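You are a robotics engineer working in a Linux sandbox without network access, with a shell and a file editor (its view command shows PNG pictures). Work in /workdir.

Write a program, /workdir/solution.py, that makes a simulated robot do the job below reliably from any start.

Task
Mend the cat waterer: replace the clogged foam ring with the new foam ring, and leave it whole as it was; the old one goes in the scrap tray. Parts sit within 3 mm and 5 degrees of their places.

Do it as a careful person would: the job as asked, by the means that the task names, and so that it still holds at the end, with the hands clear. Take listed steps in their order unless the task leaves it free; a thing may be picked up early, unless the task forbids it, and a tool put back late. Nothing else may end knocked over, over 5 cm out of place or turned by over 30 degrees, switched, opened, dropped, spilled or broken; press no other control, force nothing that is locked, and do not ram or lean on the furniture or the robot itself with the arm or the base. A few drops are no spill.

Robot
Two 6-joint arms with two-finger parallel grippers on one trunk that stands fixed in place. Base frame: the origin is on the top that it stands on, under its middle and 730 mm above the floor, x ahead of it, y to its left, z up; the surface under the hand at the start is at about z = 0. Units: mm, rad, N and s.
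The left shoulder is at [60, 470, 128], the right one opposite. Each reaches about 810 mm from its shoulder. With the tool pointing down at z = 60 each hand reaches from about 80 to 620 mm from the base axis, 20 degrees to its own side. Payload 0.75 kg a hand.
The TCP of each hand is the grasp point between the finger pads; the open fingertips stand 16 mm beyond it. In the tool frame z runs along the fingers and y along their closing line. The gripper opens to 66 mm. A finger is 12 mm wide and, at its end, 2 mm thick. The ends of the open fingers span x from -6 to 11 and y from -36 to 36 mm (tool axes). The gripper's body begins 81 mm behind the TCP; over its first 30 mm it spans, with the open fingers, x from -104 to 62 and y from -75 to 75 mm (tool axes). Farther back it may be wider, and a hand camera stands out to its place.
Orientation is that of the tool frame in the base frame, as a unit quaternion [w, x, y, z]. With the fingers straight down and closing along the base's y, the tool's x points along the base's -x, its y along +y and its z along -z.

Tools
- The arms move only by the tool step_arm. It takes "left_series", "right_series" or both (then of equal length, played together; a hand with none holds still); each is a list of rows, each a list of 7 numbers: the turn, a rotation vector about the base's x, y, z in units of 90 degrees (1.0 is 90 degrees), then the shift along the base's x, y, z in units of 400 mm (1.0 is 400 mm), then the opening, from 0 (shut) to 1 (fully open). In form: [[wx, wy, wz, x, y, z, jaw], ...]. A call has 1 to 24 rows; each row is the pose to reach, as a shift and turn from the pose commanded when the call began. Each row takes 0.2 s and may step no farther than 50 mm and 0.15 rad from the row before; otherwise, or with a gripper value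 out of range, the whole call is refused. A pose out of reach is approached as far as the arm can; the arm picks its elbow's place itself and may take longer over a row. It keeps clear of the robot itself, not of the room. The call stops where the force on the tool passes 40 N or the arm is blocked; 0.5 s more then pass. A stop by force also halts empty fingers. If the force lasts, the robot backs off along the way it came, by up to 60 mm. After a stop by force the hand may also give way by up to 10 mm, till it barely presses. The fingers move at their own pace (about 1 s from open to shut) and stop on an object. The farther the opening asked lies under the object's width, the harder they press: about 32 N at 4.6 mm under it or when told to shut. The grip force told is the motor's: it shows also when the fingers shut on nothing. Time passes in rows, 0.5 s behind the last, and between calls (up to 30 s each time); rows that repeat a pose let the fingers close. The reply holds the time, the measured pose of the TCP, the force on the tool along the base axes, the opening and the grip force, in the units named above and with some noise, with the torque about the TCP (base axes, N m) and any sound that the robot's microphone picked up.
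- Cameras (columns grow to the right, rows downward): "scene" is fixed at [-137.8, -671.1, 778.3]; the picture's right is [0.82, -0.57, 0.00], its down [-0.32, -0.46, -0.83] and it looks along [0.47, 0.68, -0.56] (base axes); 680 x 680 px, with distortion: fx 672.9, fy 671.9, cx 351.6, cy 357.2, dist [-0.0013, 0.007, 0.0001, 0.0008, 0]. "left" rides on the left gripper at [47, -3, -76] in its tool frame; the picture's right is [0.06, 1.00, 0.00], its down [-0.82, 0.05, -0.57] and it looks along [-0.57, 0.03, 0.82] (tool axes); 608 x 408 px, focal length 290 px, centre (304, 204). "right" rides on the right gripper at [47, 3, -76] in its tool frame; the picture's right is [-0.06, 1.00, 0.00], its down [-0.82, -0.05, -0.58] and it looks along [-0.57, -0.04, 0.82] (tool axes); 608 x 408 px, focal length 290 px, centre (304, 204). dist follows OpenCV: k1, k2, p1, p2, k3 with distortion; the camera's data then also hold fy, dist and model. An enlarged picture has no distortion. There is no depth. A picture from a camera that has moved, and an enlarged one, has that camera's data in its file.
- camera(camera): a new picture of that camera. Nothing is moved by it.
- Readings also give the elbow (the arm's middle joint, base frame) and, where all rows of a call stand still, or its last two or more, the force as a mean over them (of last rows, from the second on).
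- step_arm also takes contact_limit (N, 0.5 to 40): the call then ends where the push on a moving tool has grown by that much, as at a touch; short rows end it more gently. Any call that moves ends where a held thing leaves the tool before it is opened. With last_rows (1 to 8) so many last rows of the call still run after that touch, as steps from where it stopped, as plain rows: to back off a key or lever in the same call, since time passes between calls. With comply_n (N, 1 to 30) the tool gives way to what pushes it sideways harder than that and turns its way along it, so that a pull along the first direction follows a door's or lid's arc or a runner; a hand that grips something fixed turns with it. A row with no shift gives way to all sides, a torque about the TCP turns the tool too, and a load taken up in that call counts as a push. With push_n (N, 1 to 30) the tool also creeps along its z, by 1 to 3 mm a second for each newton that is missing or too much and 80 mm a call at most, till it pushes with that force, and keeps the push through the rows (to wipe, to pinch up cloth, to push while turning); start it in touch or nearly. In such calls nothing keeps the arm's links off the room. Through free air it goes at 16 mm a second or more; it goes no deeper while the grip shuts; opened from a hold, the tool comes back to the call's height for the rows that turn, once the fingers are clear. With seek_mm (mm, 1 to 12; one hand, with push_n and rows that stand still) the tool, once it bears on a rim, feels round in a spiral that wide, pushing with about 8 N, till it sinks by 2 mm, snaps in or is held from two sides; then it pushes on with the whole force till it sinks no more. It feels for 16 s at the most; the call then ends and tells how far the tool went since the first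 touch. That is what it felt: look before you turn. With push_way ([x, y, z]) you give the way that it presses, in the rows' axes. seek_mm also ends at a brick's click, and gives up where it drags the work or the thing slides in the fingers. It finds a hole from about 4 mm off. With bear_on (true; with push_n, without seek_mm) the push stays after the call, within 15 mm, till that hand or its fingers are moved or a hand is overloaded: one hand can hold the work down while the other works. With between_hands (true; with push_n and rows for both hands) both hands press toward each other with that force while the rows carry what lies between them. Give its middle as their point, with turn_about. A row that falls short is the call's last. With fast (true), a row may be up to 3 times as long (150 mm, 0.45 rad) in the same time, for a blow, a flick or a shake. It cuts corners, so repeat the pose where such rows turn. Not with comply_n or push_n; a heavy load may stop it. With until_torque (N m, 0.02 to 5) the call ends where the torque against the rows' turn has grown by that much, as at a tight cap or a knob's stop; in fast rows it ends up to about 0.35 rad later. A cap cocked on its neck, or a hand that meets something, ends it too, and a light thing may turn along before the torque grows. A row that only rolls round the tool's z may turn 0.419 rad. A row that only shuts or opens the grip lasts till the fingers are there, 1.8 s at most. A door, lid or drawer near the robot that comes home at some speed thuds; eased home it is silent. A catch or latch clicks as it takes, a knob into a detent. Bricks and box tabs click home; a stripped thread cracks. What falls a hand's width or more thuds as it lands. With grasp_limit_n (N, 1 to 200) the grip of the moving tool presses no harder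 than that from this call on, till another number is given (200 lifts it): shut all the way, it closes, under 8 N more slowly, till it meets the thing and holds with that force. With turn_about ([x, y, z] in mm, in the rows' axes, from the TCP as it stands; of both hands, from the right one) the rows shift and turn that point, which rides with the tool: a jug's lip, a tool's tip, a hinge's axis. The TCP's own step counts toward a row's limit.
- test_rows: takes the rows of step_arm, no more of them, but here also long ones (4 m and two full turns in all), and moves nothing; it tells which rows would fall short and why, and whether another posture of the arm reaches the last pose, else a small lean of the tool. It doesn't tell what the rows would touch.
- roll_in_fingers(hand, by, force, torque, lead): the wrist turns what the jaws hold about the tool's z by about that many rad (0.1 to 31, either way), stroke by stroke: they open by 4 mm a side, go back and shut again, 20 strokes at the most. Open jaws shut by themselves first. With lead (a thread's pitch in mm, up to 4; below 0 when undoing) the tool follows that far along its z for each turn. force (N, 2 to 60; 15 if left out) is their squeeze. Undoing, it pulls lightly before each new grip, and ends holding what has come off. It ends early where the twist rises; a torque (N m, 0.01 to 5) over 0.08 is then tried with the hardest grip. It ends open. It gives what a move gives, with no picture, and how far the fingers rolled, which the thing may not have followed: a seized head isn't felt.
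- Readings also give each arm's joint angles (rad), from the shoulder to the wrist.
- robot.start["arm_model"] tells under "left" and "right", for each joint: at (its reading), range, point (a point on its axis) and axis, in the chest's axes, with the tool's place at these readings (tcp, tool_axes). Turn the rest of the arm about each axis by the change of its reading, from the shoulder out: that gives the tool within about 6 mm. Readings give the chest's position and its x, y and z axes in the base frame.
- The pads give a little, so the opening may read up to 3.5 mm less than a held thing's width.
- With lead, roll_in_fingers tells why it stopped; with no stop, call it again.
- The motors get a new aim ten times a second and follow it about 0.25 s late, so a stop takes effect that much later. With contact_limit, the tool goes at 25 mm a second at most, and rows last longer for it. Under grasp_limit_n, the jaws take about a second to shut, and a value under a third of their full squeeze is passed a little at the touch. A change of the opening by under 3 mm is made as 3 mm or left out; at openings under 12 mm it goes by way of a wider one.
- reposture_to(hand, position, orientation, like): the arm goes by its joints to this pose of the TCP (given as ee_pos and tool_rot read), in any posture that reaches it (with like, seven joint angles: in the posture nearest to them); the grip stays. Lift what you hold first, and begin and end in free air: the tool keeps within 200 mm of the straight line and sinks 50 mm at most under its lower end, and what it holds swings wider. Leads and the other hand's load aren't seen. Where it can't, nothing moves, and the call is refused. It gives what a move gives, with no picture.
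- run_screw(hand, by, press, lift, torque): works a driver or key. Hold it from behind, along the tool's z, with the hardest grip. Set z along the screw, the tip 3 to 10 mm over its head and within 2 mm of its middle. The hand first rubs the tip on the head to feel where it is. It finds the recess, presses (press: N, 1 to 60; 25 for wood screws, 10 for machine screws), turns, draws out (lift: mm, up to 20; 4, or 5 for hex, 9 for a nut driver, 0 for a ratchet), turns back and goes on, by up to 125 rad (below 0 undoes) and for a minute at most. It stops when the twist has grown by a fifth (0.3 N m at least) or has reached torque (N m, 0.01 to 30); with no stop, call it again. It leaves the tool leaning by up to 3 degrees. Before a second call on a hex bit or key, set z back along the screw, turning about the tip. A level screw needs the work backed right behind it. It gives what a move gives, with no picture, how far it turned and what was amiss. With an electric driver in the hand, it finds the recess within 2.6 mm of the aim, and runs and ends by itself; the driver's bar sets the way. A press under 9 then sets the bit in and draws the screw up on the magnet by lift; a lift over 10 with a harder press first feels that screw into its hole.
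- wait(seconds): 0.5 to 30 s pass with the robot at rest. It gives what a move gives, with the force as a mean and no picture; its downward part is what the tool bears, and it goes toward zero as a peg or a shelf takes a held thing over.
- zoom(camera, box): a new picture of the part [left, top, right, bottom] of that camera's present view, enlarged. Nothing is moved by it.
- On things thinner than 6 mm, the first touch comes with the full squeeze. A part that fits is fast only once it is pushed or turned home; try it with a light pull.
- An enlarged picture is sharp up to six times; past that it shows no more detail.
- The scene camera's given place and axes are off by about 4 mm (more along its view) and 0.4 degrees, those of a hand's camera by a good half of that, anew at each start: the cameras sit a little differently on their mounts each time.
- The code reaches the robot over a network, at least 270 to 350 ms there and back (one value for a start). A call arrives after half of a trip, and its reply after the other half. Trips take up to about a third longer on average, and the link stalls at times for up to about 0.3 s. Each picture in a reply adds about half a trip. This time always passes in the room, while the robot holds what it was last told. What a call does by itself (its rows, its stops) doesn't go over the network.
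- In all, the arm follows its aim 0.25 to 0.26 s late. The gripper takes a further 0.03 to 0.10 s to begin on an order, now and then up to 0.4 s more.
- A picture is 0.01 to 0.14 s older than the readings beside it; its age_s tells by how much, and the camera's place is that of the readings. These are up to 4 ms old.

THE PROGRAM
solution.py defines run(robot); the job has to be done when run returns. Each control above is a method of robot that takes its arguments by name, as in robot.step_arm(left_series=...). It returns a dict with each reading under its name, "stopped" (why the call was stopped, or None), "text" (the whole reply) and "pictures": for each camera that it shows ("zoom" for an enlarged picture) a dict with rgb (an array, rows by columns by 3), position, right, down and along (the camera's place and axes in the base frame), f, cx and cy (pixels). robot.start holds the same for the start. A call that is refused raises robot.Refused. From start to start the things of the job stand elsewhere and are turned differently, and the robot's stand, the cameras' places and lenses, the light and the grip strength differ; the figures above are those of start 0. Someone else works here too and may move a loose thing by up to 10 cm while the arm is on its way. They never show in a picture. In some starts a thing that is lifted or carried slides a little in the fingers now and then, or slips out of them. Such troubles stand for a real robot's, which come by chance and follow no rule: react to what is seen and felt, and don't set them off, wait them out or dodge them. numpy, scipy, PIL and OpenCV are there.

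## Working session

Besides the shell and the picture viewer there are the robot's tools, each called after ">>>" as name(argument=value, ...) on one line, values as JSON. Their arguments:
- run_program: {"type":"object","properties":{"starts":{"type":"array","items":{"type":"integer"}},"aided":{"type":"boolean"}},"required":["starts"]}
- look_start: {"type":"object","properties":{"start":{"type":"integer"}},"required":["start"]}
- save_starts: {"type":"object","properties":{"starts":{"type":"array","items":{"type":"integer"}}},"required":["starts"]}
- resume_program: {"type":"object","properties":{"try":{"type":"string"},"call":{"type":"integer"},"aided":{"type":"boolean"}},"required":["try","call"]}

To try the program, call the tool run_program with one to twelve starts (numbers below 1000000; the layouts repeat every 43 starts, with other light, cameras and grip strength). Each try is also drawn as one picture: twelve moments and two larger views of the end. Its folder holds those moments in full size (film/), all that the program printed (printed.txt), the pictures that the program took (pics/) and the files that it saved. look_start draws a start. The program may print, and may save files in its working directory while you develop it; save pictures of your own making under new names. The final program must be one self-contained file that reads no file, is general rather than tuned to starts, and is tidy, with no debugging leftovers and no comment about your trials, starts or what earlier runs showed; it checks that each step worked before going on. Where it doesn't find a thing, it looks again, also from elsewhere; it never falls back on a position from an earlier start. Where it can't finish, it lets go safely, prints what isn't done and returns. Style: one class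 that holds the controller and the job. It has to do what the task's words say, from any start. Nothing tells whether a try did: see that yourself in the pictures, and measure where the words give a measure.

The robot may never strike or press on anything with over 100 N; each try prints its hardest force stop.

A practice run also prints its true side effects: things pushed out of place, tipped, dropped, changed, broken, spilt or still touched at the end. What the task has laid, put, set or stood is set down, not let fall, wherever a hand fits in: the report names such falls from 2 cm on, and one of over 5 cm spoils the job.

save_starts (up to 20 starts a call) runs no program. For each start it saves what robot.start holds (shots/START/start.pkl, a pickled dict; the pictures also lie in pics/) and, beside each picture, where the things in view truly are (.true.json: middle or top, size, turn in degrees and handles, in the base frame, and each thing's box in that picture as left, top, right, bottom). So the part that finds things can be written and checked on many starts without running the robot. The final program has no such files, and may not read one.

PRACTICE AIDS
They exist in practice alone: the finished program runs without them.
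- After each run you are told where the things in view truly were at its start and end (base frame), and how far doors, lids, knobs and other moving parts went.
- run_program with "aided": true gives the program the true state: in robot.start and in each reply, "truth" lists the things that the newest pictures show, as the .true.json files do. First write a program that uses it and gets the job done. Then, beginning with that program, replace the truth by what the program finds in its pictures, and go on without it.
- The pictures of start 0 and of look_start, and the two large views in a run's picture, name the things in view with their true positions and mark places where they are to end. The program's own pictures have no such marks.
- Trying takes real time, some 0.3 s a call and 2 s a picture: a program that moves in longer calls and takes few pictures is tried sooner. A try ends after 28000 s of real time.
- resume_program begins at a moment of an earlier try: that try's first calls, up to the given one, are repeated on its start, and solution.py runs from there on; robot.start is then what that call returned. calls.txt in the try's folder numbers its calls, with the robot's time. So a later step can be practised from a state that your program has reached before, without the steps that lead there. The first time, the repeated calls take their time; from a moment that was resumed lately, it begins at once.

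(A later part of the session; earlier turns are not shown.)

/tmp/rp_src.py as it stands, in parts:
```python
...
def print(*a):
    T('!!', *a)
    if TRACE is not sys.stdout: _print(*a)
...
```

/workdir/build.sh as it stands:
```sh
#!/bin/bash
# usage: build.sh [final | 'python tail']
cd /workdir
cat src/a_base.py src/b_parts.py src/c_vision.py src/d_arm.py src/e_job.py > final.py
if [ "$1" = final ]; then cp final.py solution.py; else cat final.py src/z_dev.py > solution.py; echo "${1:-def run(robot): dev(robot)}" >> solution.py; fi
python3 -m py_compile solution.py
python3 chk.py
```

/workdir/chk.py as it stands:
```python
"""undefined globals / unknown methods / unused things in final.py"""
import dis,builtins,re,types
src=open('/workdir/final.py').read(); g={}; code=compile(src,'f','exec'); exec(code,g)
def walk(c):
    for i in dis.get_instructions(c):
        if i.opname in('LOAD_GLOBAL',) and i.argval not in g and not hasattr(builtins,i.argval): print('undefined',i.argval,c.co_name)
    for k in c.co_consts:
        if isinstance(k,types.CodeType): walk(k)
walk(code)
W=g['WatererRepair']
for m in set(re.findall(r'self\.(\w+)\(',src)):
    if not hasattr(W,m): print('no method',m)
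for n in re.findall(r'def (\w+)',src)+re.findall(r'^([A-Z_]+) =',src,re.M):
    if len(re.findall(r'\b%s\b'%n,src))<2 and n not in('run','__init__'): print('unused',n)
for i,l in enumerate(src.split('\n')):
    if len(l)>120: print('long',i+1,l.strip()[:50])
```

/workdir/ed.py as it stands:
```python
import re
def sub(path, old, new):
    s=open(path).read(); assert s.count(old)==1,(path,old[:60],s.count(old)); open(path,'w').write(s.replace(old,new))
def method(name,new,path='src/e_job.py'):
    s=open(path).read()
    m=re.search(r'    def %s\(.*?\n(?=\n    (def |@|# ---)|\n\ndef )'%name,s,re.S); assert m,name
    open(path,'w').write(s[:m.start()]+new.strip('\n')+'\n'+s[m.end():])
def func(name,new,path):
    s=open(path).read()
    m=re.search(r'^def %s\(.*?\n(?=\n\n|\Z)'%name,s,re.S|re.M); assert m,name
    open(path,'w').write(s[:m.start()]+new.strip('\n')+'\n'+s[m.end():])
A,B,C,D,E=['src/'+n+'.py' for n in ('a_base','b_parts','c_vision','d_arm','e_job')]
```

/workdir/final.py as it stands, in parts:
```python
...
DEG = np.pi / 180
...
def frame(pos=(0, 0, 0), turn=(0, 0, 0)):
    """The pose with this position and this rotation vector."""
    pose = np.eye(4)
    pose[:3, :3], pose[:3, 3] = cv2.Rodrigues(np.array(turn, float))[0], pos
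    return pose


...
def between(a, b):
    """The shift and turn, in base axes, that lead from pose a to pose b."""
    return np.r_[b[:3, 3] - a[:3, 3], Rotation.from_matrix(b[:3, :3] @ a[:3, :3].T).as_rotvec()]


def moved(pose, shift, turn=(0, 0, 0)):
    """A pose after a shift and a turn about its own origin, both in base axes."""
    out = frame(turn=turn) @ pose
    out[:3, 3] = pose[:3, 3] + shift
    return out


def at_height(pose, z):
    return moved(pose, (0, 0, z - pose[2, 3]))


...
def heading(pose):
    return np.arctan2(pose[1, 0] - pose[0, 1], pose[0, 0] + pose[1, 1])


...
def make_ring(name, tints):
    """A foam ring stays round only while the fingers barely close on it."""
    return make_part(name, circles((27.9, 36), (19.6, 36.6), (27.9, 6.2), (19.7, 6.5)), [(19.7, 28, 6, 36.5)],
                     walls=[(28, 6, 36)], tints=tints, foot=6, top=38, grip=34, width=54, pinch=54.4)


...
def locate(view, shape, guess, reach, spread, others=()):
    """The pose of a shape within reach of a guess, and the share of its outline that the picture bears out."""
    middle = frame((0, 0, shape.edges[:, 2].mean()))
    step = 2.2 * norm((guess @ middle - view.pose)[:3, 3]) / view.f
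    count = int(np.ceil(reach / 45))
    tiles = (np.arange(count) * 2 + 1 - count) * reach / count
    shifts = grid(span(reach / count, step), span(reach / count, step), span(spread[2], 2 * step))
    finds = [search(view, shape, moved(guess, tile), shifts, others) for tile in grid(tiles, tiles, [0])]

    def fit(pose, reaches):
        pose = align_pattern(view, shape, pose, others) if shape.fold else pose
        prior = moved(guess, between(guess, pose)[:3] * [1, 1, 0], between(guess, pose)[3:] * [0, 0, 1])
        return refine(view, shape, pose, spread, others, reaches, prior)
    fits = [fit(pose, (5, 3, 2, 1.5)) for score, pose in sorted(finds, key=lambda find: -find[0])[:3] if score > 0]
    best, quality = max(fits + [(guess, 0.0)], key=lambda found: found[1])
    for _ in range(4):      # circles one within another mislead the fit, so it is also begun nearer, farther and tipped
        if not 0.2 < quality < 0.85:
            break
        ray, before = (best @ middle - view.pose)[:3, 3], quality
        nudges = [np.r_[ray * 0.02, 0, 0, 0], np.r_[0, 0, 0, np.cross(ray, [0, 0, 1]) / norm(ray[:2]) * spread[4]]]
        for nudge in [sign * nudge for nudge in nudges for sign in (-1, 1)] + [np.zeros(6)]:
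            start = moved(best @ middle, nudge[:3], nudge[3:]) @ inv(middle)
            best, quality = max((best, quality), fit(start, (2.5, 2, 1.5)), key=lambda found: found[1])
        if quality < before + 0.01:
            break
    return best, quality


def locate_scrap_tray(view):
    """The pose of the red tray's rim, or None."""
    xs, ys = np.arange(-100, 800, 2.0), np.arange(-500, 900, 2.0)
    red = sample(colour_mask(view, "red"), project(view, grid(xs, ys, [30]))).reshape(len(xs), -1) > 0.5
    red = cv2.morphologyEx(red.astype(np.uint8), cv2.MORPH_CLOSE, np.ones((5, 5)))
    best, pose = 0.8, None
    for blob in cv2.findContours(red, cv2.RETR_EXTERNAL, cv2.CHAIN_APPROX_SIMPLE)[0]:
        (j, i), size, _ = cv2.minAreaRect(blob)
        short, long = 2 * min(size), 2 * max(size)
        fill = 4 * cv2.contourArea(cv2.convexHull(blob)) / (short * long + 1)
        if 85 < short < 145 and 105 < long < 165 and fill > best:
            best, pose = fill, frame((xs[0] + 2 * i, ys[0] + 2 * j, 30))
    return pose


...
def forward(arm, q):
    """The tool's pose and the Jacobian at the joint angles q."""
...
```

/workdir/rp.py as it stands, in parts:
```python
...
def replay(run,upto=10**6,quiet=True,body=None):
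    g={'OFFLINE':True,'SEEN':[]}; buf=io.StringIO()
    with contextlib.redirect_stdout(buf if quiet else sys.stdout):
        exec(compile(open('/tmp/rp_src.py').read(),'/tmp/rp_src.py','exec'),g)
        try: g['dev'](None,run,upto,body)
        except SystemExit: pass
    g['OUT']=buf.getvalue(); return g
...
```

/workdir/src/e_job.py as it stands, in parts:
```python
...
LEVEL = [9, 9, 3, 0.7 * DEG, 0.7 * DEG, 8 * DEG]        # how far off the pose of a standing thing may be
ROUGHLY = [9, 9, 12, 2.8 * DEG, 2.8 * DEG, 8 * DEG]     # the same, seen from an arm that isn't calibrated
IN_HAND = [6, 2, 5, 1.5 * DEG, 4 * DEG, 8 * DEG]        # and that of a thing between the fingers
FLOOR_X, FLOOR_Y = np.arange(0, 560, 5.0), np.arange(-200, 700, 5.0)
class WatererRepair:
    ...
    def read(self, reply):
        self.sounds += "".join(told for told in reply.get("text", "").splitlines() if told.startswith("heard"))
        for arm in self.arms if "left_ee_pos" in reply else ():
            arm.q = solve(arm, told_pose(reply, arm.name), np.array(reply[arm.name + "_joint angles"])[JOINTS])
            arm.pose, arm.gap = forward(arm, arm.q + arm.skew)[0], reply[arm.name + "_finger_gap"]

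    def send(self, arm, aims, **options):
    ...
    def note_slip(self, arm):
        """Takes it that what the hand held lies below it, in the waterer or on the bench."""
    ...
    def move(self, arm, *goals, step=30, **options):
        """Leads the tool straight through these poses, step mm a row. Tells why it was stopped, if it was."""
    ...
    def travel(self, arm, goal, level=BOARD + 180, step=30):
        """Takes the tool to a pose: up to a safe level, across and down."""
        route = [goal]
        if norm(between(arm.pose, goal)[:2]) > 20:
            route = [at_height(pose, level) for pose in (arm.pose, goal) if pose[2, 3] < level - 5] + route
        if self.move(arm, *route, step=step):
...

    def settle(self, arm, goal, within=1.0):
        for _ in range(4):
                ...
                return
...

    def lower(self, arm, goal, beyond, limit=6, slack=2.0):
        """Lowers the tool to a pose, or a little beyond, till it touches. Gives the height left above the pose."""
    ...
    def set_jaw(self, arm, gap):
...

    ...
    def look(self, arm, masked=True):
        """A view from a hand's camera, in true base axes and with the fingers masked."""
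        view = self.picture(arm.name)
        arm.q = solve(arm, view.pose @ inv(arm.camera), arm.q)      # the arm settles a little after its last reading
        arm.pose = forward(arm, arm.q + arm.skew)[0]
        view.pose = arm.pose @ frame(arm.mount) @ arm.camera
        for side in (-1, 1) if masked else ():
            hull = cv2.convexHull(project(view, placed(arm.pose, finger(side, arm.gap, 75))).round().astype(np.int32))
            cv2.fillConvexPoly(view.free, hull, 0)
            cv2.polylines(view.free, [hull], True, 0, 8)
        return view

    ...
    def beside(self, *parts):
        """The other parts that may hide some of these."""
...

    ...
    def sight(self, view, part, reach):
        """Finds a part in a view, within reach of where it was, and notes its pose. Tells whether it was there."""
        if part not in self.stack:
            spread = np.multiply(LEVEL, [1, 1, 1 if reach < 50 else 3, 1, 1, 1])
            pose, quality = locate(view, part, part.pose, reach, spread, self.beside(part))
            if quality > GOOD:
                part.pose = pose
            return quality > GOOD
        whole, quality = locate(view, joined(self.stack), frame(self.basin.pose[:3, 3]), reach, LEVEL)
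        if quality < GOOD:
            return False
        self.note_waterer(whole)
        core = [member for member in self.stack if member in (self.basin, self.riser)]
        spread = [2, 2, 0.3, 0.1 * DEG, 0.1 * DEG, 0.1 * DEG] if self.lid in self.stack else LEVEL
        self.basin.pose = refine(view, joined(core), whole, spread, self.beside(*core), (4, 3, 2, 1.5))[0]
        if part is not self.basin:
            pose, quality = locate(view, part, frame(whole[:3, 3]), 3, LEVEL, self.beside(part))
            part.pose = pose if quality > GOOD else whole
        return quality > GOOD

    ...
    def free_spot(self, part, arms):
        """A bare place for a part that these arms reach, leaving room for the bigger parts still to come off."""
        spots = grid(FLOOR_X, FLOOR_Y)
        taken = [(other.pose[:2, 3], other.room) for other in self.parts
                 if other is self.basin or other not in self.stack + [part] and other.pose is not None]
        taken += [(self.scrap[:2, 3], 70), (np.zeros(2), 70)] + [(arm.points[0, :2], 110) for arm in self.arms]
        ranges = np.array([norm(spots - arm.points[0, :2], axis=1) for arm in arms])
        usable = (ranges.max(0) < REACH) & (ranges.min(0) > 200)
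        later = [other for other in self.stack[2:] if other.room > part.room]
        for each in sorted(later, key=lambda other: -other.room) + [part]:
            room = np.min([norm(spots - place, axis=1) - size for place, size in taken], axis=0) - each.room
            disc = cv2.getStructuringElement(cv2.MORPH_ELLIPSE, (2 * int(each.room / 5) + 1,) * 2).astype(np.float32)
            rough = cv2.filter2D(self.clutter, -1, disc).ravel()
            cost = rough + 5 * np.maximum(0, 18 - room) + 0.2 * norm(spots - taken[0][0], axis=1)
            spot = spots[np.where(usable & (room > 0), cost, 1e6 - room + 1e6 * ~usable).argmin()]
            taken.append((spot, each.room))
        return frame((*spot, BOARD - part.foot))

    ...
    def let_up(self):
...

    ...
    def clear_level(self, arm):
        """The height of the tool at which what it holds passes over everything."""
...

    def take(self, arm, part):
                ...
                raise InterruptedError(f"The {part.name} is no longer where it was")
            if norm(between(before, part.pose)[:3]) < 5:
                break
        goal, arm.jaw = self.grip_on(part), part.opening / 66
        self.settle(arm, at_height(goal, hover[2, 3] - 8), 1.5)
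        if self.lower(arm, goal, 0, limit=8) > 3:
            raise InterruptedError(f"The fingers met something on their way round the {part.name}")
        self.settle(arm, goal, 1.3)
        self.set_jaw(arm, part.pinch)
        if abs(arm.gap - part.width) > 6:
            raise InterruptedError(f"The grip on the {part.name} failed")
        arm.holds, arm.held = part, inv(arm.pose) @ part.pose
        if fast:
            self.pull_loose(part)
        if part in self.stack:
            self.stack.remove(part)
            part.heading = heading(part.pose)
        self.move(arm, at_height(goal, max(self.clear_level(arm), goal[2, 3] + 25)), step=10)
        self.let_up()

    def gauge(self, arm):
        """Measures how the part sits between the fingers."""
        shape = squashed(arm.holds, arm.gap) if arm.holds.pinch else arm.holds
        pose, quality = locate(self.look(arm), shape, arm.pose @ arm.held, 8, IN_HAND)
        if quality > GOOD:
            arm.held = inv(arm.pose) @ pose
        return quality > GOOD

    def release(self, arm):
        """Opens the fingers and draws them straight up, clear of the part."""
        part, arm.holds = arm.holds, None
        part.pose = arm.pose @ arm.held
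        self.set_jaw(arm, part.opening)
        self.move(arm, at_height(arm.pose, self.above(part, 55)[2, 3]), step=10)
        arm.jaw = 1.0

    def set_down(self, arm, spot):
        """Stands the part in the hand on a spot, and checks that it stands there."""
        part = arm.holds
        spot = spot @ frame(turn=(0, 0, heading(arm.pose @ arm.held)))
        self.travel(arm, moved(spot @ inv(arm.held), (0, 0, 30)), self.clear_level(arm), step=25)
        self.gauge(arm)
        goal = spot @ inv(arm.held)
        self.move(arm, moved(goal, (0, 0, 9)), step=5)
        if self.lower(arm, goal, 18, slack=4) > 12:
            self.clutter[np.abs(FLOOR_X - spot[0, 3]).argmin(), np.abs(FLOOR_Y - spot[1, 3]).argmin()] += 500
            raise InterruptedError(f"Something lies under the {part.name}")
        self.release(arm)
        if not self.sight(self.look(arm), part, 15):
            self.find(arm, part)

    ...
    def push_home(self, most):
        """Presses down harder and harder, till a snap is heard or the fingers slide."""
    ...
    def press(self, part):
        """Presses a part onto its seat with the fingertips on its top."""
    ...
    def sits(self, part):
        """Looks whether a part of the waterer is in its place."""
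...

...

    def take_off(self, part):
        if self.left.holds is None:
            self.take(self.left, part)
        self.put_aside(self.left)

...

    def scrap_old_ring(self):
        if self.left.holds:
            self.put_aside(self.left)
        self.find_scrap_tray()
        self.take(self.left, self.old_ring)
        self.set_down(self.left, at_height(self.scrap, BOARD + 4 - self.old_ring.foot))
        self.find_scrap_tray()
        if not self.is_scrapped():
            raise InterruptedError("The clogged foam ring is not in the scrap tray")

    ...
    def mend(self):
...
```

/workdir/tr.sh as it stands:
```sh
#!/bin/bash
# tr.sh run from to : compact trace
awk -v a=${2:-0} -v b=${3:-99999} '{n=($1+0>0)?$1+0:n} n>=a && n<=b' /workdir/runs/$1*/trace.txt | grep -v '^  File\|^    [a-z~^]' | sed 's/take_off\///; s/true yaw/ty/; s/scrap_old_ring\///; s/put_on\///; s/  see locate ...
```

```bash
cd /workdir && cat > t_mv.py <<'EOF'
import sys,pickle,traceback
from rp import *
rows=[]
def body(j):
    mv=j.move; gl=type(j).mend.__globals__
    def m(arm,*goals,**kw):
        p0=arm.pose; q0=arm.q; play=arm.play.copy(); st=mv(arm,*goals,**kw); e=gl['between'](goals[-1],arm.pose); d=gl['between'](p0,goals[-1])
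        u=arm.pose[:2,3]-arm.points[0,:2]; u/=np.linalg.norm(u); R=np.array([u,[-u[1],u[0]]])
        w='/'.join(f.name for f in traceback.extract_stack() if f.name in vars(type(j)) and f.name not in('mend','attempt','take_off','put_on','scrap_old_ring'))
        qg=gl['solve'](arm,goals[-1],arm.q+arm.skew)-arm.skew
        rows.append((run,j.robot.n,arm.name,w,np.r_[R@d[:2],d[2]],np.r_[R@e[:2],e[2]],np.degrees(np.r_[R@e[3:5],e[5]]),bool(st),(qg-q0)*1e3,(arm.q-qg)*1e3,(arm.aim-arm.q)*1e3,play*1e3)); return st
    j.move=m; j.mend()
for run in sys.argv[1:]: replay(run,body=body)
pickle.dump(rows,open('/tmp/mv.pkl','wb'))
import collections
G=collections.defaultdict(list)
for r in rows: G[r[2][0]+' '+r[3]+(' STOP' if r[7] else '')].append(np.r_[r[5],r[6]])
np.set_printoptions(precision=1,suppress=True,linewidth=200)
for k,v in sorted(G.items()):
    if len(v)>3: print('%-48s'%k,len(v),np.mean(v,0),np.std(v,0))
EOF
time python3 t_mv.py 025_start0 025_start1 025_start6 025_start39 | sed 's/  */ /g'
```

```text
l find/travel 9 [-3.8 -4.3 -6.5 0.1 0.7 -0.3] [4.7 6.2 7.6 0.8 0.8 0.4]
l find_scrap_tray/travel 8 [ 2. 3.2 7.9 -0.1 -1. 1. ] [1.5 2.1 6.8 1.2 0.7 0.8]
l go_to_rest/travel 4 [ 1.8 1.4 4.5 -0.6 -0.4 -0.1] [1.5 2.3 1.9 0.3 0.5 0.4]
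l put_aside/set_down 23 [-0.2 0.2 -0.7 -0.1 -0.1 0.1] [0.9 1.4 0.8 0.2 0.2 0.2]
l put_aside/set_down/lower STOP 24 [-0.3 -0.1 15.4 0. -0.1 0.1] [1.2 1. 4.2 0.1 0.2 0.2]
l put_aside/set_down/release 23 [ 1.7 0.3 2.4 0.1 -0.5 0. ] [1.7 0.9 2.7 0.3 0.5 0.3]
l put_aside/set_down/travel 23 [-0.2 0. 2.1 -0. 0.1 0. ] [2.9 3.6 3.6 0.6 0.4 0.2]
l put_in/lower STOP 28 [-0.8 -0.2 10.7 -0.1 0.1 0. ] [ 1. 0.8 13.2 0.2 0.3 0.3]
l put_in/press/lower STOP 6 [-0.5 0.1 7.1 -0.1 0.2 0.1] [1.3 0.4 0.6 0.1 0.3 0.2]
l put_in/press/settle 4 [-0.4 -0.3 -0.7 0. -0. -0.1] [0.4 0.9 1.3 0.2 0.2 0.1]
l put_in/release 25 [ 0.8 0.2 0.3 0. -0.2 0. ] [1.3 0.6 2.9 0.1 0.4 0.2]
l put_in/settle 77 [ 0.1 -0. -0.2 -0. 0. -0. ] [1.1 0.9 1.5 0.2 0.3 0.2]
l put_in/sits/find/travel 28 [ 0.8 -0.1 0.3 -0.4 -0.2 -0.1] [1.1 1.4 2.6 0.8 0.7 0.3]
l put_in/travel 27 [-0.4 0.4 -2.5 0. -0.1 -0.1] [4.2 4.1 6.6 0.7 0.8 0.6]
l set_down 4 [-1.5 -1.3 -0.7 -0.3 -0.1 -0.2] [0.7 0.4 0.6 0.2 0.1 0.2]
l set_down/lower STOP 4 [-2.9 -0.4 14.5 -0.2 0.6 -0.2] [0.6 0.6 0.6 0.2 0.1 0.3]
l set_down/release 4 [ 0.8 1.1 -0.6 0.1 -0.5 0.2] [1. 0.3 2. 0.2 0.3 0.2]
l set_down/travel 4 [ 5.3 4.2 7.7 -0.7 0.3 -0.1] [1.2 2.1 2. 0.4 0.4 0.4]
l survey/calibrate/travel 16 [-0.2 0.2 -1. 0. 0.2 0.1] [1.6 1.5 3.3 0.5 0.7 0.2]
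l survey/travel 4 [-2.2 1. 5.9 0.3 -0.9 0.1] [1.2 0.7 0.5 0.1 0.1 0.2]
l take 107 [-0.2 0.1 -0.3 0.1 0.1 -0.1] [2.4 1.7 2.9 0.4 0.6 0.4]
l take/find/travel 54 [-0.6 -1.3 -1.4 0. 0.3 -0.1] [4. 4.4 6.5 0.9 0.7 0.4]
l take/lower 54 [-0.4 -0.1 -0. -0. -0. 0.1] [1.1 1. 1. 0.2 0.2 0.3]
l take/settle 113 [ 0.2 0.1 -0.1 0. -0. 0.1] [1. 1. 1.4 0.2 0.3 0.2]
l withdraw 5 [ 0.6 -0.7 0.9 -0.2 -0.3 0. ] [1.8 0.8 1.5 0.3 0.2 0.1]
r go_to_rest/travel 4 [ 1.6 6. -1.5 -1.6 -0.4 -1. ] [3. 1.6 4.1 1.6 1. 1.3]
r survey/calibrate/travel 8 [ 0.6 0.4 -7.8 -0.1 0.7 -0. ] [1.5 1.9 4.1 0.4 0.5 0.2]
r survey/stand_by/travel 4 [-0.7 1.7 9.4 0.5 -1. 0.4] [1. 1.3 3.4 0.1 0.3 0.1]
r take 6 [ 0.6 0.1 1.1 0.6 -0.4 0.5] [2.5 1. 2. 1.4 0.4 0.9]
r take/hold_down 8 [ -1.7 3.9 -14.2 0.2 1.1 0.6] [1.8 2.6 6.4 0.3 0.6 0.3]
r take/hold_down/lower STOP 8 [ 1.3 0.5 12.6 0.4 -0.9 -0.1] [1. 1.5 1.2 0.3 0.3 0.3]
r take/hold_down/settle 13 [ 0.3 -0.5 -1.7 -0.1 0.1 0.1] [1.1 1.5 2.1 0.3 0.3 0.2]
r take/let_up 8 [ 3.1 -0.1 7.6 0.1 -1.6 -0.1] [1.1 0.7 6. 0.3 0.3 0.2]
r take/let_up/stand_by/travel 8 [ 0.9 -6.3 13.2 -0.9 -2.1 -1.6] [1.4 1.7 2.8 0.5 0.8 0.7]
r take/settle 13 [-0.7 -0.4 -0.5 -0.2 0.2 -0.2] [1.4 1.9 1.7 0.7 0.3 0.7]
r withdraw 5 [ 0.1 -0.3 -0.3 -0. -0.1 0.1] [0.2 0.3 0.5 0.1 0.1 0.1]
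real	1m14.660s
user	1m14.185s
sys	0m3.295s
```

```bash
cd /workdir && for s in 0 1 6 39; do echo == $s; grep -A3 "take/set_jaw.*gap 5[2-5]\.. \(0\|1\|2\|3\)\." runs/025_start$s/trace.txt | grep -v "^--" | sed 's/take_off\///; s/put_on\///; s/scrap_old_ring/sor/; s/; the commanded.*//; s/  see locate/ see/; s/true yaw/ty/; s/  */ /g; s/\[ /[/g' | cut -c1-150; done; ./tr.sh 025_start6 160 169
```

```text
== 0
138 L sor/take/set_jaw [362.4 153.9 44.1] F [-1.51, 3.78, -0.03] gap 53.4 2.8 
139 L sor/take/move [360.8 154. 141.2] F [-0.4, -0.1, -1.7] gap 55.4 6.9 
140 L sor/set_down/travel/move [314.9 423.4 78.8] F [0.4, -0.4, 1.3] gap 55.4 7.3 
141 see clogged foam ring [310.1 423.6 40.1] [0.4 0.7 -0.8] q 0.82 err [-5.6 2.4 -0.9] ty -92.0 tilt 1
159 R take/set_jaw [233.1 -53.4 36.8] F [-0.68, -0.66, -0.16] gap 54.2 0.9 row 2 (right hand): the held thing left the tool; the comman
160 R take/move [234.1 -56. 139.1] F [-1.3, -0.5, -1.7] gap 54.2 0.5 
161 R put_aside/set_down/travel/move [305.8 -10.5 60.5] F [1.0, 0.3, 1.0] gap 54.2 0.5 
162 see new foam ring [304.4 -10.9 25.7] [-0.2 -0.8 -5.9] q 0.77 err [-2.9 3.2 -0.3] ty 118.0 tilt 1
177 L take/set_jaw [292.8 -1. 34.3] F [0.47, -0.94, 2.16] gap 54.2 0.7 row 2 (left hand): the held thing left the tool; the command
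178 L take/move [295.1 -2.5 146.4] F [0.1, 0.4, -0.7] gap 54.2 0.7 
179 L put_in/travel/move [356.4 156.6 103.9] F [-0.1, -0.5, 1.3] gap 54.2 0.9 
180 see new foam ring [354.4 156.9 71. ] [0.4 -0.9 -5. ] q 0.79 err [-3. 2.7 -1.1] ty 123.0 tilt 1
== 1
154 L take/set_jaw [267.2 -12.5 38.6] F [-0.38, -0.13, 0.65] gap 53.0 0.8 
155 L take/move [267.4 -15.7 139.6] F [-0.3, 0.4, -2.0] gap 53.0 0.6 
156 L put_in/travel/move [374.2 198.5 107.5] F [0.3, -1.0, 0.8] gap 53.0 1.0 
157 see new foam ring [370.4 198.9 71.6] [0.3 0.2 -2.4] q 0.74 err [3.5 -4.2 -1.4] ty -179.0 tilt 0
== 6
151 R take/set_jaw [286.5 -39.1 36.1] F [-1.32, -2.53, -0.31] gap 54.1 0.2 
152 R take/move [287.5 -34.7 135.6] F [-0.8, -1.5, -2.2] gap 54.1 0.2 
153 R put_aside/set_down/travel/move [274.8 7.5 63.5] F [0.7, 1.2, 1.4] gap 54.1 0.1 
154 see new foam ring [272.5 7. 31. ] [-0.7 0.2 -3.2] q 0.73 err [-2.4 -2.7 2. ] ty 101.0 tilt 0
170 L take/set_jaw [270.4 8.7 37.4] F [0.24, -0.44, 1.17] gap 54.6 0.1 
171 L take/move [269.6 11.8 134.4] F [-0.1, 0.1, -2.3] gap 54.6 0.1 
172 L put_in/travel/move [372.7 192.8 107.7] F [0.4, -1.1, 1.6] gap 54.6 0.1 
173 see new foam ring [369. 193.1 74.6] [-0.5 -0.1 -0.1] q 0.00 err [97. 180.3 71.6] ty 107.0 tilt 0
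195 L take/set_jaw [273.7 9.2 37.5] F [0.21, -0.53, 1.71] gap 54.1 0.7 
196 L take/move [276.3 7.7 135.1] F [-0.2, 0.0, -1.4] gap 54.1 0.8 
197 L put_in/travel/move [365.8 194.7 107.9] F [-0.3, -0.2, 1.1] gap 54.1 0.8 
198 see new foam ring [364. 194.7 75.2] [-0.5 -0.4 0.1] q 0.65 err [-2.2 -5.1 0.2] ty 109.0 tilt 1
== 39
148 R take/set_jaw [290.1 -21.9 39.2] F [-1.92, -3.45, -0.07] gap 54.4 0.5 
149 R take/move [290.8 -19.3 134.7] F [0.5, 0.5, -1.5] gap 54.4 1.0 
150 R put_aside/set_down/travel/move [292.6 1.9 72.5] F [0.8, 1.1, 1.2] gap 54.4 1.0 
151 see new foam ring [289.2 2.2 35.8] [0.5 0.1 0.4] q 0.74 err [1.3 3.1 0.8] ty 176.0 tilt 1
169 L take/set_jaw [294.6 -2. 34.4] F [2.61, -4.93, -0.6] gap 54.4 0.6 
170 L take/move [293.3 0.6 135. ] F [-0.6, 0.2, -1.6] gap 54.4 0.6 
171 L put_in/travel/move [372.1 146.9 106.5] F [0.0, -0.4, 1.4] gap 54.4 1.1 
172 see new foam ring [369.7 147.1 72.5] [-0.7 -0.3 -3.9] q 0.70 err [1.6 2.3 -2.5] ty 175.0 tilt 1
160 R stand_by/travel [301.7 -129.4 237.7] F [2.0, 2.1, 0.5] gap 66.0 0.0 
161 L find/travel [301.3 193.8 90.2] F [0.2, 0.0, 0.5] gap 65.5 0.1 
162 see waterer [358.4 195.3 8.7] [-0.1 0.2 0.1] q 0.53 err [-1.5 -4.6 -0.3] ty -90.0 tilt 0
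162 ref waterer [358.4 195.3 8.7] [-0.1 0.3 0.1] q 0.53 err [-1.5 -4.6 -0.3] ty -90.0 tilt 0
163 L take/find/travel [222.2 11.1 123.8] F [-0.2, 0.5, 1.9] gap 65.5 0.0 
164 see new foam ring [266.9 9.2 4.7] [-0.1 0.3 0.2] q 0.78 err [-5. -2.8 1.7] ty 108.0 tilt 0
165 L take [272. 8.3 84.8] F [-0.1, 1.9, -0.1] gap 65.5 0.0 
166 see new foam ring [266.6 9.1 4.6] [-0. 0.2 0.1] q 0.75 err [-5.3 -2.9 1.6] ty 108.0 tilt 0
167 L take/settle [270.7 10.4 73.4] F [0.8, -1.1, 1.0] gap 65.5 0.2 
168 L take/settle [269.1 9.1 75. ] F [-0.3, 1.5, -2.0] gap 65.5 0.0 
169 L take/lower [270.5 8.9 38.9] F [-0.2, 0.4, 2.2] gap 65.5 0.0 
```

```bash
cd /workdir && python3 - <<'EOF'
from ed import *
sub(B,"pinch=54.4","pinch=54")
sub(C,'''        nudges = [np.r_[ray * 0.02, 0, 0, 0], np.r_[0, 0, 0, np.cross(ray, [0, 0, 1]) / norm(ray[:2]) * spread[4]]]
''','''        tip = ray * [1, 1, 0] / norm(ray[:2]) * spread[4]
        nudges = [np.r_[ray * 0.02, 0, 0, 0], np.r_[0, 0, 0, np.cross(tip, [0, 0, 1])], np.r_[0, 0, 0, tip]]
''')
sub(C,'''def locate_scrap_tray(view):''','''def locate_loose(view, shape, guess, reach, spread, others=()):
    """Locates a shape that may also have tipped, or lie higher or lower than it should."""
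    pose, quality = locate(view, shape, guess, reach, spread, others)
    if quality < 0.6:
        other, rival = locate(view, shape, guess, reach, TIPPED, others)
        if rival > quality + 0.08:
            return other, rival
    return pose, quality


def locate_scrap_tray(view):''')
sub(E,'''IN_HAND = [6''','''TIPPED = [9, 9, 12, 5 * DEG, 5 * DEG, 8 * DEG]          # that of a thing that rests on an edge
IN_HAND = [6''')
sub(E,'''            spread = np.multiply(LEVEL, [1, 1, 1 if reach < 50 else 3, 1, 1, 1])
            pose, quality = locate(view, part, part.pose, reach, spread, self.beside(part))
''','''            pose, quality = locate_loose(view, part, part.pose, reach, LEVEL, self.beside(part))
''')
sub(E,"pose, quality = locate(view, part, frame(whole[:3, 3]), 3, LEVEL,","pose, quality = locate_loose(view, part, frame(whole[:3, 3]), 3, LEVEL,")
sub(E,"pose, quality = locate(self.look(arm), shape,","pose, quality = locate_loose(self.look(arm), shape,")
sub(E,'''            arm.pose, arm.gap = forward(arm, arm.q + arm.skew)[0], reply[arm.name + "_finger_gap"]
''','''            arm.pose = forward(arm, arm.q + arm.skew)[0]
            arm.gap, arm.squeeze = reply[arm.name + "_finger_gap"], reply[arm.name + "_grip_force"]
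''')
sub(E,"(2 * int(each.room / 5) + 1,) * 2","(2 * int(each.room / 5) + 3,) * 2")
sub(E,'''        self.set_jaw(arm, part.pinch)
        if abs''','''        self.set_jaw(arm, part.pinch)
        for tighter in 0.8, 1.6:
            if arm.squeeze < 0.4:
                self.set_jaw(arm, part.opening)
                self.set_jaw(arm, max(0, part.pinch - tighter))
        if abs''')
sub(E,'''        self.let_up()

    def gauge''','''        self.let_up()

    def gauge''')
sub(E,'''        self.travel(arm, moved(spot @ inv(arm.held), (0, 0, 30)), self.clear_level(arm), step=25)
        self.gauge(arm)
''','''        self.travel(arm, moved(spot @ inv(arm.held), (0, 0, 30)), self.clear_level(arm), step=25)
        self.check_hold(arm)
''')
sub(E,'''    def release(self, arm):''','''    def check_hold(self, arm):
        """Gauges the part in the hand. Fingers that hardly close on a ring don't feel its loss, so that is seen."""
        if not self.gauge(arm) and arm.holds.pinch and not self.gauge(arm):
            self.note_slip(arm)

    def release(self, arm):''')
sub(E,'''        self.move(arm, at_height(goal, max(self.clear_level(arm), goal[2, 3] + 25)), step=10)
''','''        self.move(arm, at_height(goal, max(self.clear_level(arm), goal[2, 3] + 25)), step=10)
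        if part.pinch:
            self.check_hold(arm)
''')
method('put_in','''
    def insert(self, seat):
        """Lowers the part in the hand onto its seat. Tells whether it got there without catching."""
        arm, part = self.left, self.left.holds
        entry = (122 if self.riser in self.stack else 51) + 7 - part.foot
        self.travel(arm, moved(seat @ inv(arm.held), (0, 0, entry + 8)), self.clear_level(arm), step=25)
        self.check_hold(arm)
        goal = seat @ inv(arm.held)
        self.settle(arm, moved(goal, (0, 0, entry)), 0.7)
        self.sounds = ""
        if part in self.push_fits or part.pinch:
            return self.lower(arm, goal, 6, slack=4) < 8
        if self.lower(arm, moved(goal, (0, 0, 2)), 0) > 3:
            return False
        self.settle(arm, moved(goal, (0, 0, 0.5)), 0.6)     # pressed onto its seat, a loose disc would shift
        return True

    def put_in(self, part):
        """Puts the part in the hand in its place in the waterer, and checks that it sits there."""
        seat = self.basin.pose @ frame(turn=(0, 0, part.heading - heading(self.basin.pose)))
        if part in (self.carbon, self.lid):
            seat = moved(seat, between(seat, self.stack[-1].pose)[:3] * [0.3, 0.3, 0])
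        if not any(self.insert(moved(seat, (x, y, 0))) for x, y in ((0, 0), (0, 0), (-1, 0.7), (0, -1.2), (1, 0.7))):
            raise InterruptedError(f"The {part.name} catches above its place")
        if part in self.push_fits:
            self.push_home(24)
        self.stack.append(part)
        self.release(self.left)
        for pressed in False, True:
            if self.sits(part) and (part not in self.push_fits or "snap" in self.sounds):
                return
            if not pressed:
                self.press(part)
        raise InterruptedError(f"The {part.name} is not in its place")
''')
EOF
./build.sh; grep -h "snap\|pop" runs/025_start*/trace.txt | sed 's/take_off\///; s/put_on\///; s/; the commanded[^)]*//; s/  */ /g' | cut -c1-160
```

```text
35 L take/pull_loose/load [358.9 153.2 152.9] F [0.34, -0.65, -18.45] gap 51.5 31.7 heard: pop
37 L take/pull_loose/load [362.8 150.1 191.3] F [0.32, -0.34, -1.66] gap 51.5 31.5 heard: pop
233 L put_in/push_home/load [360. 154.5 115.6] F [0.94, -1.18, 20.75] gap 14.4 32.4 heard: snap
312 L put_in/push_home/load [358.1 156.3 141.6] F [1.23, -2.56, 22.13] gap 51.5 32.2 heard: snap
34 L take/pull_loose/load [365.7 199. 146.7] F [-1.47, 1.98, -3.28] gap 51.5 33.1 heard: pop
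111 L take/pull_loose/load [370.9 193.9 138.1] F [1.47, -1.62, -0.9] gap 14.6 32.8 heard: pop
196 L put_in/push_home/load [365. 195.8 115.8] F [1.11, -1.12, 21.99] gap 14.5 33.1 heard: snap
276 L put_in/push_home/load [364.4 198.9 140.4] F [3.88, -2.91, 15.53] gap 51.5 32.8 heard: snap
31 L take/pull_loose/load [363.4 155. 143.6] F [-2.83, 1.9, -3.6] gap 51.1 31.7 heard: pop
108 L take/pull_loose/load [366.7 148.7 130.4] F [0.84, -0.5, -1.45] gap 14.4 33.2 heard: pop
199 L put_in/push_home/load [365.5 151. 114.3] F [-0.32, 0.84, 10.79] gap 14.4 32.8 heard: snap
297 L put_in/push_home/load [362.6 153.4 145.5] F [1.63, -2.97, 18.53] gap 51.5 33.2 heard: snap
31 L take/pull_loose/load [359.8 197.1 147.9] F [-0.16, 0.05, -1.96] gap 51.5 32.8 heard: pop
108 L take/pull_loose/load [362.3 192.9 128.6] F [0.34, -0.01, -1.5] gap 14.6 33.1 heard: pop
221 L put_in/push_home/load [360.4 195.5 117.5] F [1.33, -0.48, 20.08] gap 14.3 32.8 heard: snap
352 L put_in/lower/move [360.3 199.7 138.8] F [-0.3, 0.2, -6.3] gap 51.2 33.1 row 8 (left hand): touch
```

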